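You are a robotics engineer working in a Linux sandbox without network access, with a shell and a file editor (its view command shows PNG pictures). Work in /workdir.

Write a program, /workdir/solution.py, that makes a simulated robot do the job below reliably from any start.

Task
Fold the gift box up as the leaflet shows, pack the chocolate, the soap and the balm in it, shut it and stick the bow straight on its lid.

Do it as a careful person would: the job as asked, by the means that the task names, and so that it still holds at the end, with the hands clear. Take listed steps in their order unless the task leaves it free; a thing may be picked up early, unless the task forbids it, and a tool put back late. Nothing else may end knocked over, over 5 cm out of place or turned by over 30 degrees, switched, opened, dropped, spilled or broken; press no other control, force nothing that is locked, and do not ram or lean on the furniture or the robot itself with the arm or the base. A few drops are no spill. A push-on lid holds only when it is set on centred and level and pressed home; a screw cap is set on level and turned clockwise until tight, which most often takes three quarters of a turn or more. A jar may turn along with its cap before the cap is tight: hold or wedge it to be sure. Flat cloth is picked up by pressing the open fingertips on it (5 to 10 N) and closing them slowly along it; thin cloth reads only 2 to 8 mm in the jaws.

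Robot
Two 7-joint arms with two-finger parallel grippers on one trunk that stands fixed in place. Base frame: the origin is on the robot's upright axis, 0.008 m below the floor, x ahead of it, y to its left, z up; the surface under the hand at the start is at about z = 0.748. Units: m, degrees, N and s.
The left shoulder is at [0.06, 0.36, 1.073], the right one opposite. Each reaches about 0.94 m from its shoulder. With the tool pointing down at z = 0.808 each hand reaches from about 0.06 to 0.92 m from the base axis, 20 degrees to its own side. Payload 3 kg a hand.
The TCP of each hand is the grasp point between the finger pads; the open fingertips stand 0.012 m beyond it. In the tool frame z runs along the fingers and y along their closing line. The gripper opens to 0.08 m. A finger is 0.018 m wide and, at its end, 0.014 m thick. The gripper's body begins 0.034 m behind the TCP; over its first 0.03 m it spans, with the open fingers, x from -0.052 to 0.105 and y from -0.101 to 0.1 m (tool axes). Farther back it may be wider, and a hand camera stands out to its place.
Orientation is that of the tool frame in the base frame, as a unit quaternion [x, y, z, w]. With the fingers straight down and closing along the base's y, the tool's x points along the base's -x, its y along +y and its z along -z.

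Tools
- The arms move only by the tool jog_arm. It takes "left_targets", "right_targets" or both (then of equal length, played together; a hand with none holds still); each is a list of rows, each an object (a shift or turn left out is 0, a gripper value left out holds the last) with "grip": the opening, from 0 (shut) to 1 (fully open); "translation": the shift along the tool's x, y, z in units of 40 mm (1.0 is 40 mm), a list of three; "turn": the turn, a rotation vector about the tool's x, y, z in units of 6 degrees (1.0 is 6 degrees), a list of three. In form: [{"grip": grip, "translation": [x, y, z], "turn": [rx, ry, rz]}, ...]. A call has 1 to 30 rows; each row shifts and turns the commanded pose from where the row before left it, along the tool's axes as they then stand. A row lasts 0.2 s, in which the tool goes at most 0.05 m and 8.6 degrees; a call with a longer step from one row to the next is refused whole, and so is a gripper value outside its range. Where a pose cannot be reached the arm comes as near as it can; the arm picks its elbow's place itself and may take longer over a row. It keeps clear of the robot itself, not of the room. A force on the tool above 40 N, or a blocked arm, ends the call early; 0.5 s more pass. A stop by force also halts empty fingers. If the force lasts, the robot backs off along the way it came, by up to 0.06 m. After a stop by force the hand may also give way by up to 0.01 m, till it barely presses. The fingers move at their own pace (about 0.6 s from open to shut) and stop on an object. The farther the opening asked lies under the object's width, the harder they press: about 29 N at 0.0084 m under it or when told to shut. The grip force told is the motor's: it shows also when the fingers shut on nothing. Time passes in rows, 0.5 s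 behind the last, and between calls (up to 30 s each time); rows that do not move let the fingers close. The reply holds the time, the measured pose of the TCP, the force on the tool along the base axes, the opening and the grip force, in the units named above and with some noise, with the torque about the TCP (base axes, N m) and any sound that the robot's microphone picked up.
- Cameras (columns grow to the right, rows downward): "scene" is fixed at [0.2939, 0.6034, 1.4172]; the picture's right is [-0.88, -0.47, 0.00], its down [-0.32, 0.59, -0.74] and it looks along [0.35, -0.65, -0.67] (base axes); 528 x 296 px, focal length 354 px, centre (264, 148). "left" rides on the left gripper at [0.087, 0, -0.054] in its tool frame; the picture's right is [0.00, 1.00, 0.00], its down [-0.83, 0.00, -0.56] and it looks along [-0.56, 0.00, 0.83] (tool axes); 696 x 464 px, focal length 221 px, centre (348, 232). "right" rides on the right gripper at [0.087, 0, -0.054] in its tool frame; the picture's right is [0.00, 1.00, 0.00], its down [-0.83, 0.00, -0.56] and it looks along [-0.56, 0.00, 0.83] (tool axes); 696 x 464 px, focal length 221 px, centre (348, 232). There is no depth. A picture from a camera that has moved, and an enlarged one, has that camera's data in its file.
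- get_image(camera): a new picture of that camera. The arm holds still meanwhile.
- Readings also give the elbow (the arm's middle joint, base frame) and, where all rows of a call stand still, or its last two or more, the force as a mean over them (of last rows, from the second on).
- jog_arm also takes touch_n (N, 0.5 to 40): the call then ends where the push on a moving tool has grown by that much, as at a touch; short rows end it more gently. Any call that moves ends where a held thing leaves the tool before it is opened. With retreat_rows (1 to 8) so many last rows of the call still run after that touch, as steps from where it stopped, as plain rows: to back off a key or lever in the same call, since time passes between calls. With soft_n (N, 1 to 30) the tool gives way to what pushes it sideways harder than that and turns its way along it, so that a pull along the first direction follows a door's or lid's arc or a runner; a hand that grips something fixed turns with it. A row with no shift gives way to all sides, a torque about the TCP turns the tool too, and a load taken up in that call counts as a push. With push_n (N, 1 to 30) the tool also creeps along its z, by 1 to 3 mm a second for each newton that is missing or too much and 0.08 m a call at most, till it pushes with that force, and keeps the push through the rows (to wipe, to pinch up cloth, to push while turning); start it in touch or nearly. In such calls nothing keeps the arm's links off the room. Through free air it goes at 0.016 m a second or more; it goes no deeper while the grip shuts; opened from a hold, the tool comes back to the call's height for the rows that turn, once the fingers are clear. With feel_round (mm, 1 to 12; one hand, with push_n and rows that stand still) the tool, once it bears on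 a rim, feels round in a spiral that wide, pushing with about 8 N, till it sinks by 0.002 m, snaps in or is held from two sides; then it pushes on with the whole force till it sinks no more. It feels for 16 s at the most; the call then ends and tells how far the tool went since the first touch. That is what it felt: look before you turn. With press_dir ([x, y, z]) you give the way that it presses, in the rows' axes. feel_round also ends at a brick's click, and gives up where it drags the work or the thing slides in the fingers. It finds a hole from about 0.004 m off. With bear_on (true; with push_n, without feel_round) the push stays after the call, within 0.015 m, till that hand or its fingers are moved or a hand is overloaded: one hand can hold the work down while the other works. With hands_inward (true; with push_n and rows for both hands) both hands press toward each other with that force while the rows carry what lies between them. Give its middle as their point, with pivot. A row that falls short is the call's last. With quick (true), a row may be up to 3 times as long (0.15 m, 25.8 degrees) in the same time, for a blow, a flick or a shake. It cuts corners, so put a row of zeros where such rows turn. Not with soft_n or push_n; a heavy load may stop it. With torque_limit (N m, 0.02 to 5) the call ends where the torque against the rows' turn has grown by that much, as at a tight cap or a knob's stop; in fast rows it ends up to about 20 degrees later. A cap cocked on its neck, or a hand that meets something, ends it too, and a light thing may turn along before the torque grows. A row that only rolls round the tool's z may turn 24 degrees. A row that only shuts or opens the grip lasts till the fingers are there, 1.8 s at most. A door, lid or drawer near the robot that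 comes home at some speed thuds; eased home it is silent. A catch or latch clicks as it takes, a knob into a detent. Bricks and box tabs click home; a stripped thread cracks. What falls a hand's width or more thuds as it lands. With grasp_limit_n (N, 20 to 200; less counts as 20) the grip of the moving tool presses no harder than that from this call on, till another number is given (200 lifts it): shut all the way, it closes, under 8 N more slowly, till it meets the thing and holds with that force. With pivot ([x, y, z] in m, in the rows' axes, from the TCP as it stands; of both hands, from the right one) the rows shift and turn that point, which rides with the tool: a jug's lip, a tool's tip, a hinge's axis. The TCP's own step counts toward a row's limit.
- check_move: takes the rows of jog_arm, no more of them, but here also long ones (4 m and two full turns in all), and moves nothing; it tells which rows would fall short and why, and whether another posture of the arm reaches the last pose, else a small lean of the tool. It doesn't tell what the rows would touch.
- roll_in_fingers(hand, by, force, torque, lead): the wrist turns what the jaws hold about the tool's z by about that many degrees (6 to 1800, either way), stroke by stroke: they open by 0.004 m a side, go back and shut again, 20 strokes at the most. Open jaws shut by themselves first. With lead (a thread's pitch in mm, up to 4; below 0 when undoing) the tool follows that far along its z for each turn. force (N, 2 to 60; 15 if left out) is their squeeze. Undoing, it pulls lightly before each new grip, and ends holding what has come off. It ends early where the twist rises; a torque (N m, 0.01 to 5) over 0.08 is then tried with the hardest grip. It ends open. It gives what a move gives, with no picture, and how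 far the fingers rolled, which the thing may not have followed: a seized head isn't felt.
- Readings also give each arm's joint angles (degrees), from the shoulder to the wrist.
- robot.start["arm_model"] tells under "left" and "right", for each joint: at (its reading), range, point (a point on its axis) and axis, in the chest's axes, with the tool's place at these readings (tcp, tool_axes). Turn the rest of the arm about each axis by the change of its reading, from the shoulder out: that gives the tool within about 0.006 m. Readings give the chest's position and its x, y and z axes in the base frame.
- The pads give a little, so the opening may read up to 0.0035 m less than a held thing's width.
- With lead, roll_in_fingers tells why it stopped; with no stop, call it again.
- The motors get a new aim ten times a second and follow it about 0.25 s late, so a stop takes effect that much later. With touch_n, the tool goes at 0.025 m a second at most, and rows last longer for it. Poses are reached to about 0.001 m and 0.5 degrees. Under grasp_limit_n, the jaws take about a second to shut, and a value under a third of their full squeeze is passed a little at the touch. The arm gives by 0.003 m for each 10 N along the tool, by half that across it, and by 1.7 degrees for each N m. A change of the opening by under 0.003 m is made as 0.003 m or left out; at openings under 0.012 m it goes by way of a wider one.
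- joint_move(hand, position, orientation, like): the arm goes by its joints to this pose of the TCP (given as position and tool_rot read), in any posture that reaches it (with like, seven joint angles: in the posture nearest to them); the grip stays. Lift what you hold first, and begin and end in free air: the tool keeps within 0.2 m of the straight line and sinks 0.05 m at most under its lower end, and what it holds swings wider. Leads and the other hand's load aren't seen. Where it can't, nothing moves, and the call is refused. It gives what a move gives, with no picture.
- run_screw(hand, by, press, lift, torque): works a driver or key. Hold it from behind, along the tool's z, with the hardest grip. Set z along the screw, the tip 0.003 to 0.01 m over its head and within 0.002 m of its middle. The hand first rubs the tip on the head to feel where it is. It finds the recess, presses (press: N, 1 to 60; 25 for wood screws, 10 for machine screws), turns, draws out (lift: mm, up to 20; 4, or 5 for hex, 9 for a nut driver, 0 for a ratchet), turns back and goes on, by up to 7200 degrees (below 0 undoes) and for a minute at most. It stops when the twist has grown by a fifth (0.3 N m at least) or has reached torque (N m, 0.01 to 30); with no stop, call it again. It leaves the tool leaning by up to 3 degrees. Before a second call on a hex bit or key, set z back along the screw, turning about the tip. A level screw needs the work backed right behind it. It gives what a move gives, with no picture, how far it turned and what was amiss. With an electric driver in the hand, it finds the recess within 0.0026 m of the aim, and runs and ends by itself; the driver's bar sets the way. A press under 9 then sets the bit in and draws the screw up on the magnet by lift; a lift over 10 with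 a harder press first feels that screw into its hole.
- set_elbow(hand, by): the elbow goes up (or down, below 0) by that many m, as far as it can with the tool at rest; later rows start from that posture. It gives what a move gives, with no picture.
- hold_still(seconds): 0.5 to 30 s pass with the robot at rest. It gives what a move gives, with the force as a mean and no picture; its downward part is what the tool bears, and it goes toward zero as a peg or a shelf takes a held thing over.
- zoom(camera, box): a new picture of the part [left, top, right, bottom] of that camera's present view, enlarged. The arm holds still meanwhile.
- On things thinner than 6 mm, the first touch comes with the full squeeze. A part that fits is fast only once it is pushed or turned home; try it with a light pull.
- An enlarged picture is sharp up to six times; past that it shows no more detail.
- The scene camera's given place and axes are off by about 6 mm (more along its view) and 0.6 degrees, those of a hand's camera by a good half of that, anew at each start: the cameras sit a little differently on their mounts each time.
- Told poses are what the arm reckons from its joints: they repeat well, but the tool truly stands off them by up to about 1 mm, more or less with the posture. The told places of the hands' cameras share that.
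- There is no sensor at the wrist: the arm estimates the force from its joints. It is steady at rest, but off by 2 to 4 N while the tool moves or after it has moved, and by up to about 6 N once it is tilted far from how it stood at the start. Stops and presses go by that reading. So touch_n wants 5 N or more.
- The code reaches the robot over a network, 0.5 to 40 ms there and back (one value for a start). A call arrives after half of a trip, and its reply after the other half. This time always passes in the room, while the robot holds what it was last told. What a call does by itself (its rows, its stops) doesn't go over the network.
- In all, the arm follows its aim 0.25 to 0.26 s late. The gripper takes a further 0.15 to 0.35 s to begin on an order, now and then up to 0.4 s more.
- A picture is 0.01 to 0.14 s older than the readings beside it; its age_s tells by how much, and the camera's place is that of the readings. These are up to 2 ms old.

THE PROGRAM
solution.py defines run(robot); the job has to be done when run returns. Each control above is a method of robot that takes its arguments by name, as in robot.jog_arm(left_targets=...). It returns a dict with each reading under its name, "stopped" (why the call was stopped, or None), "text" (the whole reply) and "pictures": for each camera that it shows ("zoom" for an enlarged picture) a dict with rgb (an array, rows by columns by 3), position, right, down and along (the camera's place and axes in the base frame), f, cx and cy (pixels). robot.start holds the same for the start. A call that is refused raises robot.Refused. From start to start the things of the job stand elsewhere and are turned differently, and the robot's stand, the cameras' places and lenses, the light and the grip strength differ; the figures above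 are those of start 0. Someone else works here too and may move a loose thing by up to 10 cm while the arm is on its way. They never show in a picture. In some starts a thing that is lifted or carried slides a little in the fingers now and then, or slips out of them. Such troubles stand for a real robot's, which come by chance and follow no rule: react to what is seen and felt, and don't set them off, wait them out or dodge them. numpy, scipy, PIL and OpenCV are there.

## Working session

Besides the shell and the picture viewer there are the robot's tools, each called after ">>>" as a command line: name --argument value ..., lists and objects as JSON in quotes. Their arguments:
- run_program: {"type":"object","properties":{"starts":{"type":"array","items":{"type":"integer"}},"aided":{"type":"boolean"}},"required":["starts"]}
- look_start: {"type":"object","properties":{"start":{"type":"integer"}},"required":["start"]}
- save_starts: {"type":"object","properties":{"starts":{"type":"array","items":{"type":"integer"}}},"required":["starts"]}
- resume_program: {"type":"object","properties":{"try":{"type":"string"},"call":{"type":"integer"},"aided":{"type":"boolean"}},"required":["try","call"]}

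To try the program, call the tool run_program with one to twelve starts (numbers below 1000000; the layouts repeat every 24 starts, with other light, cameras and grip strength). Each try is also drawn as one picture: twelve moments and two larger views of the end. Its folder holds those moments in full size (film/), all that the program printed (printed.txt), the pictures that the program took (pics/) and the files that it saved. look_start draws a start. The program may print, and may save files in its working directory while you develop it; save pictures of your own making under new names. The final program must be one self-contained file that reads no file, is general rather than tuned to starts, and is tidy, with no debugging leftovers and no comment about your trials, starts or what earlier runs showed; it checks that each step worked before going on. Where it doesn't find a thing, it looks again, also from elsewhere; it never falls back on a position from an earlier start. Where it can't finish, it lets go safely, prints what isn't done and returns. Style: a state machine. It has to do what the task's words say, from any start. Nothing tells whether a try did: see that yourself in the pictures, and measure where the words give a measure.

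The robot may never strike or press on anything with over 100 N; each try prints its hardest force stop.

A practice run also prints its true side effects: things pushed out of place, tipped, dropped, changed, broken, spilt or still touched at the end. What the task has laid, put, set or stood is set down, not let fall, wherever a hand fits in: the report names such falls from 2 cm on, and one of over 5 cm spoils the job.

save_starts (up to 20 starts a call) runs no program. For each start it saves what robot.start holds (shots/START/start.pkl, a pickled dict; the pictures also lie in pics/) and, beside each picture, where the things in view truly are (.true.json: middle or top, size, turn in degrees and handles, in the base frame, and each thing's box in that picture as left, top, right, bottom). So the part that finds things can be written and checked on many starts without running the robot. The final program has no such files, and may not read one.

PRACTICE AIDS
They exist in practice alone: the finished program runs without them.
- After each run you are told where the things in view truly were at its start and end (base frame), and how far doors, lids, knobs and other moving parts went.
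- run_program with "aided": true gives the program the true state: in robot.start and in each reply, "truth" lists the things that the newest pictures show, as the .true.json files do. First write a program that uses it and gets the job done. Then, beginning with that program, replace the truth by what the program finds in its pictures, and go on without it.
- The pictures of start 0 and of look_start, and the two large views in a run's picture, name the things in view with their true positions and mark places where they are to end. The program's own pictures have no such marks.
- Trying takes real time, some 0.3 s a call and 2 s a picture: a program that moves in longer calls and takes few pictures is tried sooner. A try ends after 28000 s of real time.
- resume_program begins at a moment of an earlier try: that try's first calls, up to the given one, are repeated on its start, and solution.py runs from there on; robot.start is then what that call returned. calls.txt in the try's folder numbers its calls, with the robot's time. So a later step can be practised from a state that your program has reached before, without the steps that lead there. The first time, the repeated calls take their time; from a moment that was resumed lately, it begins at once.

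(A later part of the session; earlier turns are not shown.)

```bash
cd /workdir && cat src/c_moves.py src/dev.py
```

```text
# -------------------------------------------------------------------------------- hand poses

TIP = vec(0, 0, 12)
UPRIGHT = axes(-Z, -Y)
INWARD = axes(-Z, -X)
OUTWARD = axes(-Z, X)
CLEAR = vec(290, -40, 230)
OVERVIEW = Pose(vec(20, 10, 190), UPRIGHT, 80)
SIDE_VIEW = Pose(vec(240, -20, 130), rot(Y, 45) @ INWARD)

# Joint angles near which an arm has room for each kind of work.
POSTURES = {
    ("front", LEFT): (-45, 74, 94, 135, -94, 109, 4),
    ("hold", LEFT): (-88, 55, 92, 152, -87, 39, -19),
    ("ears", LEFT): (-43, -5, 25, 147, 78, 63, 43),
    ("tuck", LEFT): (-91, 58, 99, 136, -58, 75, -47),
    ("wing", LEFT): (-11, 18, -16, 120, 50, 99, -118),
    ("nip", LEFT): (-46, 28, 20, 114, 43, 104, 9),
    ("prop", LEFT): (-61, 26, 45, 119, 30, 87, 42),
    ("lid", RIGHT): (-65, 42, 78, 145, 85, 45, -49),
    ("ears", RIGHT): (-10, 6, 35, 136, 102, 33, 44),
    ("hold", RIGHT): (-26, 24, 64, 134, -65, 19, -5),
    ("upright", RIGHT): (-69, 50, 94, 130, -55, 67, 54),
    ("wing", RIGHT): (-80, 80, 83, 130, -15, 54, -56),
    ("nip", RIGHT): (-70, 55, 68, 122, 28, 68, 32),
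    ("cup", RIGHT): (-79, 55, 97, 146, -102, 54, -8),
}


def leaning(angle):
    """Tool axes with the camera in front and the wrist leaning outward."""
    return rot(Y, angle) @ UPRIGHT


def rake(height):
    """Shut fingertips in the corner between the side flap and the back ear of the blank."""
    return touching((154, 62, height), rot(X, 15) @ UPRIGHT, (9, 0, 12))


def front_pinch(angle):
    """Jaws on the far end of the front wall, which stands at this angle."""
    along = slope(180 - angle)
    return Pose(vec(-62, -56, 0) + along * 48, axes(X * 0.5 - along, X))


def lid_pinch(back, lid):
    """Jaws on the flat wing, from the side, for these angles of back wall and lid."""
    along = slope(back + lid)
    return Pose(vec(118, 56, 0) + slope(back) * 60 + along * 72, axes(along * 0.15 - X, -along))


def front_hold(angle=90):
    """Jaws on the near end of the front wall, from above."""
    return Pose(vec(60, -56, 47), rot(Y, 15) @ OUTWARD).tipped(90 - angle, -56)


def ear_push(end, angle, reach=36, gap=0):
    """Shut fingers on the outer face of the front (end -1) or back (end 1) ear."""
    if end < 0:
        R = rot(Z, -25) @ rot(Y, 58) @ INWARD
    else:
        R = rot(Z, -5) @ rot(Y, 68) @ INWARD @ rot(Z, -6)
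    turn = rot(Z, -angle * end)
    normal = turn @ Y * end
    room = 1 + gap + 14 * abs(normal @ R[:, 1]) + 9 * abs(normal @ R[:, 0])
    return touching(vec(83.5, 56 * end, 37) + turn @ X * reach + normal * room, R, TIP)


def ear_nip(u, v, width):
    """One fingertip on the folded back ear at (u, v), the other behind the back wall."""
    R = rot(Y, 66) @ INWARD @ rot(Z, -10)
    return touching((u, v, 34), R, (0, -width / 2, 12), width)


def flap_lift(angle, reach=103):
    """Shut fingertips under the side flap, which stands at this angle."""
    R = rot(Z, -20) @ rot(Y, 40) @ INWARD
    return touching(vec(85.7, -30, 0) + rot(Y, -angle) @ (reach, 0, -1), R, (9, 0, 12))


def flap_push(u, z):
    """The back of the inner finger of the open hand at (u, z)."""
    return touching((u, -8, z), leaning(25), (0, 42, 12), 56)


def flap_roll(angle, reach, lean, width=None):
    """The inner finger on the inner wall, rolled over by angle; the other on the outer wall."""
    a = np.radians(angle)
    u = 85.7 - 4.7 * np.sin(a / 2) - reach * np.sin(a) + 0.75 * np.cos(a)
    z = 60 + 4.7 * np.cos(a / 2) + reach * np.cos(a) + 0.75 * np.sin(a)
    width = width or (86.5 - u) / np.cos(np.radians(lean))
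    return touching((u, -8, z), leaning(lean), (0, width / 2, 12), width)


def astride(z, width):
    """The hand astride the doubled side wall."""
    return Pose(vec(83.4, -8, z), UPRIGHT, width)


def tuck_pinch(lid, tuck):
    """Jaws on the tuck flap; here and below, lid is the lid's slope."""
    along = slope(lid + tuck)
    return Pose(HINGE + X * 45 + slope(lid) * 110 + along * 46, axes(-along, X))


def wing_pinch(lid, wing):
    """Jaws on the wing, which is folded by this angle."""
    along = rot(slope(lid), -wing) @ X
    R = axes(-along - slope(lid) * np.tan(np.radians(25)), along)
    return Pose(HINGE + X * 77.5 + slope(lid) * 76 + along * 39, R)


def wing_nip(lid, u, depth=35, gap=0):
    """One fingertip holds the wing in at u, the other spans the ridge of lid and tuck flap."""
    span = np.clip(lid + 40, 116, 177)
    down = slope(span + 90)
    skew = np.radians(np.interp(lid, (66, 120), (20, 35)))
    R = axes(-X + down * np.tan(skew), slope(span))
    width = (46.7 + gap) / np.cos(skew)
    point = HINGE + X * u + slope(lid) * 110 + down * 46 + slope(lid + 90) * (depth - 35)
    return touching(point, R, (0, -width / 2, 12), width)


def back_prop(v=56.5):
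    """Shut fingers behind the back wall, from the side."""
    return touching((51, v, 42), rot(Z, 22) @ rot(Y, 64) @ INWARD, (9, -14, 12))


def tuck_cup(lid, tuck, reach, width=None):
    """One fingertip bends the tuck flap in, the other rests on the lid."""
    R = axes(slope(305), X)
    tuck_normal, lid_normal = slope(lid + tuck + 90), slope(lid + 90)
    point = X * -30 + slope(lid) * 110 + slope(lid + tuck) * reach
    point -= tuck_normal * (0.75 + 14 * max(0, tuck_normal @ R[:, 1]))
    width = width or (point @ lid_normal + 0.75) / (R[:, 1] @ lid_normal)
    return touching(HINGE + point, R, (0, width / 2, 12), width)


def lid_press(lid):
    """The rear fingertip alone on the lid, near its front edge."""
    point = HINGE - X * 30 + slope(lid) * 98 - slope(lid + 90) * 0.75
    return touching(point, axes(slope(305), X), (0, -22.5, 12), 45)




# ---- development only
import pickle
DRY = False
LOG = open('log.txt', 'w')
def log(*a): print(*a, file=LOG, flush=True)
SH = {'front wall': 'f', 'back wall': 'b', 'lid': 'lid', 'tuck flap': 'tuck'}
for _m in ('left', 'right'): SH.update({_m + ' outer wall': _m[0] + 'o', _m + ' wall top': _m[0] + 't', _m + ' inner wall': _m[0] + 'i', _m + ' front ear': _m[0] + 'fe', _m + ' back ear': _m[0] + 'be', _m + ' lid wing': _m[0] + 'w'})
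TRUTH, ANG, _last, _ST, _LOOKS = {}, {}, {}, open('states.pk', 'wb'), open('looks.pk', 'wb')
def dev_truth(r):
    for t in r.get('truth') or []:
        TRUTH[t['name']] = t
        if 'now' in t: ANG[SH.get(t['name'][9:], t['name'])] = t['now']
def dev_reading(r):
    dev_truth(r)
    if not DRY: pickle.dump({k: v for k, v in r.items() if k != 'pictures'}, _ST); _ST.flush()
    for l in r['text'].split('\n'):
        if l.startswith(('heard', 'stopped')) and 'as was asked' not in l: log('   !', r['t'], l[:90])
def _f(v, d=0): return ','.join(f'{x + 0.0:.{d}f}' for x in np.round(v, d))
def true_frame(n='gift box'):
    t = TRUTH[n]; return Frame(vec(*t['centre']) * 1000, t['yaw'])
def dev_state(job, tag, hands='lr'):
    a, B = job.arms, job.box; r = a.reading
    s = ' '.join(f'{n}={v:.0f}' for n, v in sorted(ANG.items()) if abs(v - _last.get(n, 0)) > 1.5 and not _last.update({n: v}))
    b = [t for t in r.get('truth') or [] if t['name'] == 'gift box']
    b = f"{_f(B.local(true_frame().origin))} y{wrap(b[0]['yaw'] - B.yaw):.0f}" + (f" t{b[0]['tilt']}" if b[0]['tilt'] else '') if b else '-'
    log(' ', tag, r['t'], s, '|', b, *[f"{HAND[h][0].upper()}[{_f(B.of(h).local(a.pose(h).p))}]F[{_f(a.force(h) @ rot(Z, B.yaw))}]w{a.width(h):.1f}" for h in (LEFT, RIGHT) if HAND[h][0] in hands])
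def dev_thing(job, n):
    if n in TRUTH: log('   ', n, _f(job.box.local(true_frame(n).origin)), f'y{wrap(TRUTH[n]["yaw"] - job.box.yaw):.0f} t{TRUTH[n]["tilt"]}')
def dev_shape(job, **k): pass
def dev_side(job, touch, **k):
    m = HAND[job.side][0]
    dev_shape(job, touch='f b ' + ' '.join(m + t for t in touch.split()), **{n if n in ('b', 'off') else m + n: v for n, v in k.items()})
STATE = ['']
def dev_enter(job, state):
    STATE[0] = state.__name__; log(state.__name__, job.arms.reading['t'])
    if DRY: return
    def lit(v):
        if isinstance(v, (Frame, Pose)): return f'{type(v).__name__}({",".join(map(lit, v))})'
        if isinstance(v, np.ndarray): return f'np.array({v.tolist()},"{v.dtype}")'
        if isinstance(v, dict): return ('defaultdict(float,' if isinstance(v, defaultdict) else '(') + '{' + ','.join(f'{k!r}:{lit(x)}' for k, x in v.items()) + '})'
        return 'job.' + v.__name__ if callable(v) else repr(v)
    code = [f'{o}.{k}={lit(v)}' for o in ('job', 'job.eyes', 'job.arms', 'job.eyes.cameras[1]', 'job.eyes.cameras[-1]') for k, v in vars(eval(o, {'job': job})).items() if k not in ('robot', 'arms', 'eyes', 'cameras', 'reading', 'last')]
    pickle.dump((state.__name__, job.arms.reading['t'], code + [f'ANG.update({ANG})', f'TRUTH.update({TRUTH})']), _JOBS); _JOBS.flush()
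_JOBS = open('jobs.pk', 'wb')
def dev_begin(job, state): return state
_PICS, _N = [], [0]
def dev_picture(eyes, side, r):
    dev_truth(r); p = r['pictures'][HAND[side]]
    _PICS.append({**p, 'side': side, 'rgb': cv2.imencode('.png', p['rgb'])[1], 'fresh': [t['name'] for t in r.get('truth') or []], 'reading': {k: v for k, v in eyes.arms.reading.items() if k != 'pictures'}})
def dev_dump(e, what, expected=None):
    if not _PICS: return
    pickle.dump({'state': STATE[0], 'what': what, 'views': _PICS, 'truth': TRUTH, 'ang': ANG, 'guess': tuple(e.box), 'folds': dict(e.folds), 'expected': expected, 'board': e.board and tuple(e.board),
                 'cams': {s: (c.tint, c.mount) for s, c in e.cameras.items()}}, _LOOKS); _LOOKS.flush(); _PICS.clear(); _N[0] += 1
def true_fold(k):
    g = lambda n: ANG.get(n, 0)
    if isinstance(k, str): return g('b') + g('lid') if k == 'lid' else g(k if k == 'tuck' else k[0])
    return g(HAND[k[1]][0] + ''.join(w[0] for w in k[0].split()))
def dev_fit(e, found, folds, share):
    dev_dump(e, 'box', folds); b, F = found
    t = true_frame() if 'gift box' in TRUTH else b
    log(f'  fit#{_N[0] - 1} {share:.2f} d[{_f(e.box.local(b.origin)[:2])} y{wrap(b.yaw - e.box.yaw):.0f}] err[{_f(t.local(b.origin))} y{wrap(b.yaw - t.yaw):.0f}]',
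        *[f"{k if isinstance(k, str) else ''.join(w[0] for w in k[0].split())}={F[k]:.0f}/{true_fold(k):.0f}" for k in folds])
def dev_gift(e, name, fr, score):
    dev_dump(e, name)
    if name in TRUTH: log(f'  see#{_N[0] - 1} {name} {score:.2f}', *([f'err[{_f(true_frame(name).local(fr.origin)[:2])} y{wrap(fr.yaw - TRUTH[name]["yaw"], LOOKS[name].period):.0f}]'] if score > LOOKS[name].least else []))
    else: log(f'  see#{_N[0] - 1} {name} {score:.2f}', _f(e.box.local(fr.origin)), f'y{wrap(fr.yaw - e.box.yaw):.0f}')
def dev_yaw(y, s): log(f'  bow yaw {y:.0f} {s:.2f}', *([f"err {wrap(y - TRUTH['bow']['yaw']):.0f}"] if 'bow' in TRUTH else []))
def dev_look(job, *sides):
    if DRY: return
    for side in sides: job.eyes.view(side)
    dev_dump(job.eyes, 'extra')
def dev_setback(job):
    dev_look(job, LEFT, RIGHT); dev_state(job, 'last')
def dev_end(job):
    log('END', job.arms.reading['t'], *[f'{k}={v:.0f}' for k, v in sorted(ANG.items()) if abs(v - 90) > 2.5])
    for n in GIFTS: dev_thing(job, n)
```

```bash
cd /workdir && cat src/b_eyes.py
```

```text
# ------------------------------------------------------------------------------------ shapes

CARD = 1.5
BOARD = vec(170, 280, 8)
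HINGE = vec(0, 56, 60)


def outline(*corners, mirrored=False):
    """Points along a polygon, counterclockwise and at most 5 mm apart."""
    if mirrored:
        corners += tuple((-x, y) for x, y in corners[::-1] if x)
    corners = vec(*corners)
    return np.vstack([np.linspace(a, b, int(np.linalg.norm(b - a) / 5) + 1, endpoint=False)
                      for a, b in zip(corners, np.roll(corners, -1, 0))])


# The panels of the blank: along their crease, and away from it.
FLOOR = outline((85.7, 0), (85.7, 112), mirrored=True)
FRONT = outline((83.5, 0), (83.5, 60), (10, 60), (7, 53), (0, 50), mirrored=True)
BACK = outline((83.5, 0), (83.5, 60), mirrored=True)
LID = outline((77.5, 0), (77.5, 110), mirrored=True)
TUCK = outline((74, 0), (74, 35), (68, 49), (54, 55), mirrored=True)
EAR = outline((2.3, 0), (58.5, 0), (56.5, 27), (42.5, 52.5), (6, 52.5), (2.3, 48.5))
WING = outline((3, 0), (106, 0), (87, 52.5), (50, 52.5), (27, 37), (12, 22))
SIDE = {"outer": outline((56, 0), (56, 60), mirrored=True),
        "top": outline((55, 0), (55, 4.7), mirrored=True),
        "inner": outline((54, 0), (51, 59.5), mirrored=True)}


def panels(folds):
    """The rim and the normal of each panel in the box's frame, for these angles of the folds."""
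    def add(rim, origin, along, away):
        found.append((origin + rim @ (along, away), np.cross(along, away)))
        return origin + away * rim[:, 1].max()

    def add_flaps(rim, name, origin, up, u):
        for side in HAND:
            away = rot(up, -side * folds[name, side] * (-1 if name == "front ear" else 1)) @ X
            add(rim, origin + X * side * u, up, away * side)

    found = []
    add(FLOOR, Y * -56, X, Y)
    add(FRONT, Y * -56, X, slope(180 - folds["front"]))
    add_flaps(EAR, "front ear", Y * -56, slope(180 - folds["front"]), 83.5)
    hinge = add(BACK, Y * 56, X, slope(folds["back"]))
    add_flaps(EAR, "back ear", Y * 56, slope(folds["back"]), 83.5)
    ridge = add(LID, hinge, X, slope(folds["lid"]))
    add_flaps(WING, "wing", hinge, slope(folds["lid"]), 77.5)
    add(TUCK, ridge, X, slope(folds["lid"] + folds["tuck"]))
    for side in HAND:
        crease, angle = X * side * 85.7, 0
        for name, rim in SIDE.items():
            angle += folds[name, side]
            crease = add(rim, crease, Y, rot(Y, -side * angle) @ X * side)
    return found


def oblong(width, length):
    return outline((width / 2, -length / 2), (width / 2, length / 2), mirrored=True)


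ROUND = np.linspace(0, 2 * np.pi, 32, endpoint=False) + 0.1
DISC = np.column_stack([np.cos(ROUND), np.sin(ROUND)]) / 2
HEART = np.column_stack([-27 * np.sin(ROUND) ** 3, sum(
    size * np.cos(k * ROUND) for k, size in enumerate((4.3, 21.9, -8.4, -3.4, -1.7)))])

# What a thing looks like from above: its rim, the colour in which it stands out and by how
# much, the heights of its contour toward the camera and away from it, the turn after which
# it looks the same, and the least score at which it counts as seen.
Look = namedtuple("Look", "rim colour contrast near far period least")
LOOKS = {
    "chocolate": Look(oblong(42, 85), "red", 0.8, 0, 16, 180, 0.48),
    "soap": Look(HEART, "lilac", 0.2, 0, 18, 360, 0.48),
    "balm": Look(DISC * 44, "white", 0.5, 17, 17, 1, 0.8),
    "bow": Look(DISC * 44, "red", 0.6, 5, 13, 1, 0.4),
    "board": Look(oblong(*BOARD[:2])[2::5], "brown", 0.4, 0, 8, 180, 0.4),
    "edge": Look(oblong(700, 0)[145::3], "grey", 0.25, 0, 0, 360, 0.35),
}
# The bow's loops lie in three rings. For each loop: its direction, reach and height.
LOOPS = vec(*[(first + 360 * k / count, reach, height) for count, first, reach, height in (
    (9, 16, 22.5, 13.5), (7, 35.5, 14.5, 20.5), (4, 50, 8.7, 21.5)) for k in range(count)])


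# -------------------------------------------------------------------------------------- eyes

def block(*layers):
    """The corners of a solid, from layers of (z, least x, most x, least y, most y)."""
    return vec(*[(x, y, z) for z, *spans in layers for x in spans[:2] for y in spans[2:]])


def hand_solids(hand):
    solids = [block((-33, -20, 20, -102, 102), (-125, -32, 32, -102, 102))]
    for sign in (-1, 1):
        for layers in (((13, -10, 10, -1, 15), (-8, -10, 10, -1, 18)),
                       ((-8, -10, 10, 0, 18), (-25, -12, 12, 0, 27), (-37, -12, 12, 0, 27))):
            solids.append((block(*layers) + Y * hand.width / 2) * (1, sign, 1))
    return [solid @ hand.R.T + hand.p for solid in solids]


def arm_solids(hand, elbow):
    camera = block((-45, -54, 110, -22, 22), (-88, -54, 110, -22, 22))
    wrist = block((-100, -50, 50, -50, 50), (-270, -75, 75, -75, 75))
    camera, wrist = (solid @ hand.R.T + hand.p for solid in (camera, wrist))
    return [camera, wrist, np.vstack([wrist[4:], elbow + 60 * np.eye(3), elbow - 60 * np.eye(3)])]


def climb(score, start, steps, rounds):
    """Pattern search for the best score, halving the steps from round to round."""
    best, top = vec(*start), score(vec(*start))
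    for scale in 0.5 ** np.arange(rounds):
        for _ in range(6):
            before = top
            for step in np.vstack([np.diag(steps), -np.diag(steps)]) * scale:
                if (value := score(best + step)) > top:
                    best, top = best + step, value
            if top == before:
                break
    return best


def grid(*ranges):
    return np.stack(np.meshgrid(*ranges), axis=-1).reshape(-1, len(ranges)).astype(float)


ANYWHERE = grid(range(-120, 121, 40), range(-160, 161, 40), range(-30, 31, 15))


class Camera:
    """What is known of a hand's camera: its colour cast and how it is off on its mount."""

    def __init__(self):
        self.tint = np.ones(3, np.float32)
        self.mount = np.zeros(6)


class View:
    """A picture, with the parts marked that the robot does not hide."""

    def __init__(self, camera, picture, solids):
        self.camera = camera
        self.position = vec(*picture["position"]) * 1000
        self.axes = vec(picture["right"], picture["down"], picture["along"])
        self.focal, self.middle = picture["f"], vec(picture["cx"], picture["cy"]) - 0.5
        self.rgb = cv2.GaussianBlur(picture["rgb"].astype(np.float32), (0, 0), 0.8) + 4
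        hulls = [cv2.convexHull(np.float32(self.project(solid))) for solid in solids
                 if np.any((solid - self.position) @ self.axes[2] > 10)]
        self.free = cv2.dilate(self.paint(hulls), np.ones((7, 7))) == 0

    def project(self, points):
        mount = self.camera.mount
        turn = cv2.Rodrigues(np.radians(mount[3:]))[0]
        seen = (points - self.position) @ (turn @ self.axes).T - mount[:3]
        return seen[..., :2] / np.maximum(seen[..., 2:], 10) * self.focal + self.middle

    def paint(self, polygons, shrink=1):
        image = np.zeros(self.rgb[::shrink, ::shrink].shape[:2], np.uint8)
        for polygon in polygons:
            cv2.fillPoly(image, [np.int32(polygon * 8 / shrink)], 1, shift=3)
        return image

    def colour(self, name):
        """How much of a colour each pixel has; nan where the robot is in the way."""
        r, g, b = cv2.split(self.rgb / self.camera.tint)
        mean = (r + g + b) / 3
        image = {"card": lambda: r + b - 2 * g,
                 "pink": lambda: (r + b - 2 * g) / mean,
                 "red": lambda: (r - g) / mean,
                 "ribbon": lambda: np.log(np.maximum(r - 0.6 * g, 0) + 6),
                 "lilac": lambda: np.maximum(b - g, 0) / mean,
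                 "white": lambda: np.log(np.minimum(g, b)) - 2 * abs(g - b) / mean,
                 "brown": lambda: np.maximum(g - b, 0) / mean,
                 "grey": lambda: 0.3 * np.log(mean) - abs(r - b) / mean}[name]()
        return np.where(self.free, image, np.nan)

    @staticmethod
    def sample(image, pixels):
        return ndimage.map_coordinates(image, (pixels[..., 1], pixels[..., 0]), order=1,
                                       cval=np.nan)

    def fall(self, image, points, outward, z):
        """How much the image falls off outward across points that are given as x + iy."""
        inner, outer = (np.dstack(np.broadcast_arrays(at.real, at.imag, z))
                        for at in (points - outward, points + outward))
        return self.sample(image, self.project(inner)) - self.sample(image, self.project(outer))

    def balance(self):
        """Takes the table for grey."""
        pixels = self.project(grid(range(500, 850, 8), range(-450, 550, 8), [740]))
        rgb = np.column_stack([self.sample(np.where(self.free, channel, np.nan), pixels)
                               for channel in cv2.split(self.rgb)])
        rgb = rgb[rgb.min(axis=1) > 30]
        chroma, tint = rgb / rgb.mean(axis=1, keepdims=True), np.ones(3)
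        for reach in (0.2, 0.1, 0.05, 0.05):
            tint = np.median(chroma[np.linalg.norm(chroma - tint, axis=1) < reach], axis=0)
        self.camera.tint = np.float32(tint)

    def rims(self, box, shape):
        """Where the rims of the panels' faces lie in the picture."""
        eye = box.local(self.position)
        faces = [rim + normal * np.sign(normal @ (eye - rim[0])) * CARD / 2
                 for rim, normal in shape]
        pixels = self.project(box.point(np.vstack(faces)))
        return np.split(pixels, np.cumsum([len(face) for face in faces[:-1]]))

    def contour(self, rims, reach):
        """For the rim points on the box's contour: index, normal, and distance to the card's end."""
        normals = []
        for rim in rims:
            ahead = np.roll(rim, -1, 0) - np.roll(rim, 1, 0) + 1e-9
            normals.append(unit(ahead[:, ::-1] * (1, -1))
                           * np.sign(cv2.contourArea(np.float32(rim), True)))
        points, normals = np.vstack(rims), np.vstack(normals)
        cover = self.sample(np.float32(self.paint(rims)),
                            points + vec(-3, 2.5, 5)[:, None, None] * normals)
        index = np.flatnonzero((cover[0] > 0.9) & (cover[1] + cover[2] < 0.1))
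        offsets = np.arange(-reach - 1, reach + 1.1, 0.25)
        rays = points[index, None] + offsets[:, None] * normals[index, None]
        card, pink = (self.sample(self.colour(name), rays) for name in ("card", "pink"))
        fall = np.nan_to_num(card[:, :-8] - card[:, 8:]) * (pink[:, :-8] - pink[:, 8:] > 0.07)
        fall *= (pink[:, :-8] > 0.15) & (pink[:, 8:] < 0.35)
        distance = np.where(fall.max(axis=1) > 4, offsets[4:-4][fall.argmax(axis=1)], 99)
        seen = np.isfinite(card).all(axis=1)
        return index[seen], normals[index[seen]], distance[seen]


class Eyes:
    """Keeps track of the box, its folds, the gifts, their board and the table's edge."""

    def __init__(self, robot, arms):
        self.robot, self.arms = robot, arms
        self.cameras = {side: Camera() for side in HAND}
        self.box = Frame(vec(600, 190, 740), -90)
        self.folds = defaultdict(float)
        self.gifts = {}
        self.board = self.edge = None
        self.strictness = 1.0

    def view(self, side, reading=None):
        reading = reading or self.robot.get_image(camera=HAND[side])
        dev_picture(self, side, reading)  #DEV
        other, elbow = self.arms.pose(-side), self.arms.elbow(-side)
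        solids = hand_solids(self.arms.pose(side)) + hand_solids(other) + arm_solids(other, elbow)
        return View(self.cameras[side], reading["pictures"][HAND[side]], solids)

    def look(self, *sides, folds=None, held=False):
        """Finds the box anew, and the angles of the folds for which an expected one is given.

        A box that is held stays where the hand has it.
        """
        views, box = [self.view(side) for side in sides], self.box
        self.fit(views, folds or {})
        if held:
            if np.linalg.norm(self.box.origin - box.origin) > 6:
                raise Setback("the box has slipped in the fingers")
            self.box = box
        return views

    def fit(self, views, folds):
        self.folds.update(folds)
        guess, names, fits = (self.box, self.folds), list(folds), []
        for starts in (None, np.zeros((1, 3)), ANYWHERE):
            if starts is not None:
                self.overlay(views, names, starts)
            for reach in (8, 5, 3, 3):
                share = self.align(views, names, reach)
            fits.append((share, self.box, self.folds))
            self.box, self.folds = guess
            if starts is not None and share > 0.8:
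                break
        share, *found = max(fits, key=lambda fit: fit[0])
        dev_fit(self, found, folds, share)  #DEV
        if share < 0.6:
            raise Setback("the box is not seen as expected")
        self.box, self.folds = found

    def calibrate(self, views):
        """Finds the flat blank, and from it the table's height and the cameras' mounts."""
        for reach in (10, 8, 6, 3, 3):
            share = self.align(views, [], reach, calibrating=True)
        dev_fit(self, (self.box, self.folds), {}, share)  #DEV
        if share < 0.8:
            raise Setback("the flat blank is not seen")

    def varied(self, change, names):
        """The box's frame and folds after a change of x, y, yaw and the named folds."""
        folds = self.folds.copy()
        for name, angle in zip(names, change[3:]):
            folds[name] += angle
        return Frame(self.box.origin + (*change[:2], 0), self.box.yaw + change[2]), folds

    def overlay(self, views, names, starts):
        """Lays the box roughly over the pink of the pictures."""
        def score(change):
            box, folds = self.varied(change, names)
            shape = panels(folds)
            return sum(np.sum(gain * view.paint(view.rims(box, shape), 3))
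                       for view, gain in zip(views, gains)) - 0.3 * np.sum(abs(change))

        gains = [np.nan_to_num(np.clip(view.colour("pink")[::3, ::3] * 8 - 1.7, -1, 1))
                 for view in views]
        start = max(np.pad(starts, ((0, 0), (0, len(names)))), key=score)
        best = climb(score, start, [16, 16, 8] + [24] * len(names), 4)
        self.box, self.folds = self.varied(best, names)

    def align(self, views, names, reach, calibrating=False):
        """One least-squares step that draws the box's contour onto the card's.

        When calibrating, the table's height and the cameras' mounts are corrected too.
        Returns the share of the contour that was found.
        """
        def gaps(change):
            box, folds = self.varied(change, names)
            shape = panels(folds)
            if calibrating:
                box = box.moved(z=change[-13])
                for camera, mount in zip(self.cameras.values(), mounts + change[-12:].reshape(2, 6)):
                    camera.mount = mount
            return np.hstack([np.sum(np.vstack(view.rims(box, shape))[index] * normals, axis=1)
                              for view, (index, normals, _) in zip(views, contours)])

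        mounts = vec(*[camera.mount for camera in self.cameras.values()])
        doubts, strays = [10, 10, 5] + [10] * len(names), [0] * (3 + len(names))
        if calibrating:
            doubts += [10] + [2, 2, 3, 0.25, 0.25, 0.25] * 2
            strays += [0, *mounts.flat]
        contours = [view.contour(view.rims(self.box, panels(self.folds)), reach) for view in views]
        wanted = np.hstack([distance for *_, distance in contours])
        change, here = np.zeros(len(doubts)), gaps(np.zeros(len(doubts)))
        slopes = np.column_stack([gaps(step / 10) - here for step in np.eye(len(doubts))]) * 10
        stiffness = np.diag(1 / vec(*doubts) ** 2)
        for width in np.linspace(reach / 2, 0.7, 5):
            weights = (wanted < 99) / (1 + ((wanted - slopes @ change) / width) ** 2)
            change = np.linalg.solve(slopes.T * weights @ slopes + stiffness,
                                     slopes.T @ (weights * wanted) - stiffness @ strays)
        found = np.sum(abs(wanted - gaps(change) + here) < 2)
        self.last = contours, wanted - slopes @ change  #DEV
        self.box, self.folds = self.varied(change, names)
        if calibrating:
            self.box = self.box.moved(z=change[-13])
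        return found / max(len(wanted), 50)

    def over_box(self, points):
        return np.all(abs(self.box.local(points)[..., :2]) < (80, 55), axis=-1)

    def level(self, places):
        """The height of what a gift would lie on at these places: table, board or box."""
        table = self.box.origin[2] - CARD / 2
        points = np.pad(places, ((0, 0), (0, 1)))
        level = table + self.over_box(points) * (CARD + HINGE[2] * (self.folds["lid"] > 160))
        if self.board:
            level += BOARD[2] * np.all(abs(self.board.local(points)[:, :2]) < BOARD[:2] / 2, axis=1)
        return level

    def locate(self, views, name, places, spacing):
        """The frame in which a thing stands out best, from rows of (x, y, yaw), or None."""
        def scores(places, gap):
            turns = np.exp(1j * np.radians(places[:, 2:]))
            points = places[:, :2] @ (1, 1j)
            points, outward = points[:, None] + rim * turns, normals * turns
            level, total, count = self.level(places[:, :2])[:, None], 0, 0
            for view, image in zip(views, images):
                far = ((points - view.position[:2] @ (1, 1j)) * outward.conj()).real > 0
                z = level + np.where(far, look.far, look.near)
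                fall = view.fall(image, points, outward * gap, z)
                contrast = np.tanh(fall / look.contrast * 1.5)
                total, count = total + np.nansum(contrast, 1), count + np.isfinite(contrast).sum(1)
            return total / np.maximum(count, 0.8 * len(rim))

        look = LOOKS[name]
        rim = look.rim @ (1, 1j)
        normals = np.exp(1j * np.angle(np.roll(rim, 1) - np.roll(rim, -1))) * 1j
        images = [view.colour(look.colour) for view in views]
        best = places[np.argmax(np.hstack([
            scores(part, spacing) for part in np.array_split(places, 1 + len(places) // 4000)]))]
        size = vec(1, 1, np.degrees(1 / abs(rim).max()) * (look.period > 1))
        for gap in (spacing * 0.7, 3, 2):
            near = best + grid(*[np.linspace(-gap, gap, 9)] * 3) * size
            best = near[np.argmax(scores(near, gap) + scores(near, gap / 2))]
        frame = Frame(vec(*best[:2], self.level(best[None, :2])[0]), best[2])
        dev_gift(self, name, frame, scores(best[None], 4)[0])  #DEV
        return frame if scores(best[None], 4)[0] > look.least * self.strictness else None

    def find_furniture(self, views):
        """Finds the table's edge and the board with the gifts."""
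        self.board = None
        places = grid(range(380, 561, 6), [100], range(-102, -77))
        self.edge = self.locate(views, "edge", places, 6)
        places = grid(range(520, 821, 12), range(-420, 60, 12), range(-180, 0, 6))
        self.board = self.locate(views, "board", places, 12)
        if not (self.edge and self.board):
            raise Setback("the table's edge or the board is not seen")

    def board_corners(self):
        return self.board.point(grid((-0.5, 0.5), (-0.5, 0.5), [0]) * BOARD)

    def find_gift(self, views, name, around, reach):
        """Looks for a gift within reach of a point. Returns its frame if it is seen."""
        steps = np.arange(-reach, reach + 1, 5)
        places = grid(steps + around[0], steps + around[1], range(0, LOOKS[name].period, 12))
        if name == "bow" and "chocolate" in self.gifts and self.folds["lid"] < 160:
            beside = abs(self.gifts["chocolate"].local(places)[:, :2]) > (30, 50)
            places = places[beside.any(axis=1)]
        frame = self.locate(views, name, places[places[:, 0] < 890], 5)
        if frame and name == "bow":
            frame = frame._replace(yaw=self.bow_yaw(views[-1], frame.origin))
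        if frame:
            self.gifts[name] = frame
        return frame

    @staticmethod
    def bow_yaw(view, middle):
        """The yaw at which the ends and sides of the bow's loops fit the picture best."""
        places = grid(np.arange(-2, 3) + middle[0], np.arange(-2, 3) + middle[1], range(0, 360, 2))
        direction, reach, height = LOOPS.T
        turns = np.exp(1j * np.radians(places[:, 2:] + direction))
        image, total = view.colour("ribbon"), 0
        for spot, outward in ((2.2j, 1), (-2.2j, 1), (4.4j - 3, 1j), (-4.4j - 3, -1j)):
            points = places[:, :2] @ [[1], [1j]] + turns * (reach + spot)
            fall = view.fall(image, points, turns * outward, middle[2] + height)
            total += np.nansum(np.tanh(fall * 5), axis=1)
        dev_yaw(places[np.argmax(total), 2], total.max() / 80)  #DEV
        return places[np.argmax(total), 2]
```

```bash
cd /workdir && ls; ls tries 2>/dev/null | tail -15; cat tmp/lock2.py; cat tmp/lock3.py; cat ed.py; cat sum.sh sb.sh build.py
```

```text
__pycache__
build.py
dry.py
dry2.py
ed.py
exp.py
geo.py
job.py
kin.py
last.sh
lib.py
lk.py
mk.sh
mkres.py
mont.py
opt.py
opt1.py
pics
runs
sb.sh
shots
show.sh
solution.py
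src
st.py
st2.py
start0
sum.sh
t1.py
t1_045.py
t1_051.py
t_side.py
tmp
tr.py
ut.py
vis.py
"""lock2.py runs: per lock_side attempt: b / rt at each squeeze and press, clicks"""
import sys; sys.path.insert(0,'/workdir')
import st2,glob,re
for a in sys.argv[1:]:
  for d in sorted(glob.glob(f'/workdir/runs/{a}*')):
    run=d.split('/')[-1]; R=st2.recs(run); A={}; S={}; C=[]
    for r in R:
        A.update({t['name'][9:]:t['now'] for t in r.get('truth') or [] if 'now' in t}); S[r['t']]=dict(A),r
        if 'heard' in r['text']: C+=[r['t']]*r['text'].split('heard')[1].split('\n')[0].count('click')
    side='right'; out=[]; n=0
    for l in open(d+'/log.txt'):
        w=l.split()
        if w[0] in('b141','back','105'): out.append(f"{w[0]}:{S[float(w[1])][0]['back wall']:.1f}")
        if w[0]=='105': side='right' if 'R[' in l else 'left'; out[-1]=side[0].upper()+out[-1]
        if w[0]=='shut': n=0
        if w[0] in('shut','seat'):
            a_,r=S[float(w[1])]
            if n in(0,3): out.append(('[' if n==0 else '')+f"{a_['back wall']:.1f}/{a_[side+' wall top']:.0f}")
            out[-1]+='*'*C.count(float(w[1])); n+=1
        if w[0]=='SETBACK' and 'tabs' in l: out.append('FAIL')
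    print(run[-2:],f"g{max(r['right_grasp_force'] for r in R):.0f}",*out)
import sys; sys.path.insert(0,'/workdir')
import st2,glob,re
for a in sys.argv[1:]:
  for d in sorted(glob.glob(f'/workdir/runs/{a}*')):
    run=d.split('/')[-1]; R=st2.recs(run); A={}; S={}
    for r in R:
        A.update({t['name'][9:]:t['now'] for t in r.get('truth') or [] if 'now' in t}); S[r['t']]=dict(A)
    out=[]
    for l in open(d+'/log.txt'):
        w=l.split()
        if w[0] in('b141','be','ears','scoop','raised','back','105'):
            s=S[float(w[1])]; out.append(f"{w[0]}:{s['back wall']:.1f}/{s['right back ear']:.1f}")
        if w[0]=='105': out.append(f"lid{s['lid']:.0f} rt{s['right wall top']:.0f}"); break
    print(run[-2:],*out)
class F:
    def __init__(s,n): s.p='/workdir/src/'+n+'.py'; s.s=open(s.p).read()
    def __enter__(s): return s
    def __exit__(s,t,*a):
        if t is None: open(s.p,'w').write(s.s)
    def rep(s,a,b):
        assert s.s.count(a)==1,(s.s.count(a),a); s.s=s.s.replace(a,b)
    def span(s,a,b,new):
        assert s.s.count(a)==1,(s.s.count(a),a); i=s.s.index(a); j=s.s.index(b,i) if b else len(s.s); s.s=s.s[:i]+new+s.s[j:]
#!/bin/bash
# sum.sh RUN: setbacks and end state of each start
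for f in runs/$1*/log.txt; do echo "== $(echo $f | cut -d/ -f2) $(sed -n '/^END/,$p' $f | tr -s ' \n' ' ' | sed 's/ t0//g')"; grep -B1 -A1 SETBACK $f | grep SETBACK | cut -c1-90 | uniq -c; grep -h "left the tool" $f | cut -c1-50; done
#!/bin/bash
# sb.sh RUN [before] [nth] [after]: log around the nth setback
f=$(ls runs/$1*/log.txt); n=$(grep -n SETBACK $f | sed -n "${3:-1}p" | cut -d: -f1); a=$((n-${2:-8})); [ $a -lt 1 ] && a=1
echo "== $1"; sed -n "$a,$((n+${4:-1}))p" $f | cut -c1-150
"""build.py aided|dev|final [extra.py ...]"""
import sys,py_compile
mode=sys.argv[1]; rd=lambda n:open('/workdir/src/'+n).read()
src=rd('a_base.py')+rd('b_eyes.py')+rd('c_moves.py')+rd('d_job.py')
if mode=='final': src=''.join(l for l in src.splitlines(True) if not l.rstrip().endswith('#DEV'))
else: src+=rd('dev.py')+''.join(open(f).read() for f in sys.argv[2:])
open('/workdir/solution.py','w').write(src); py_compile.compile('/workdir/solution.py',doraise=True)
```

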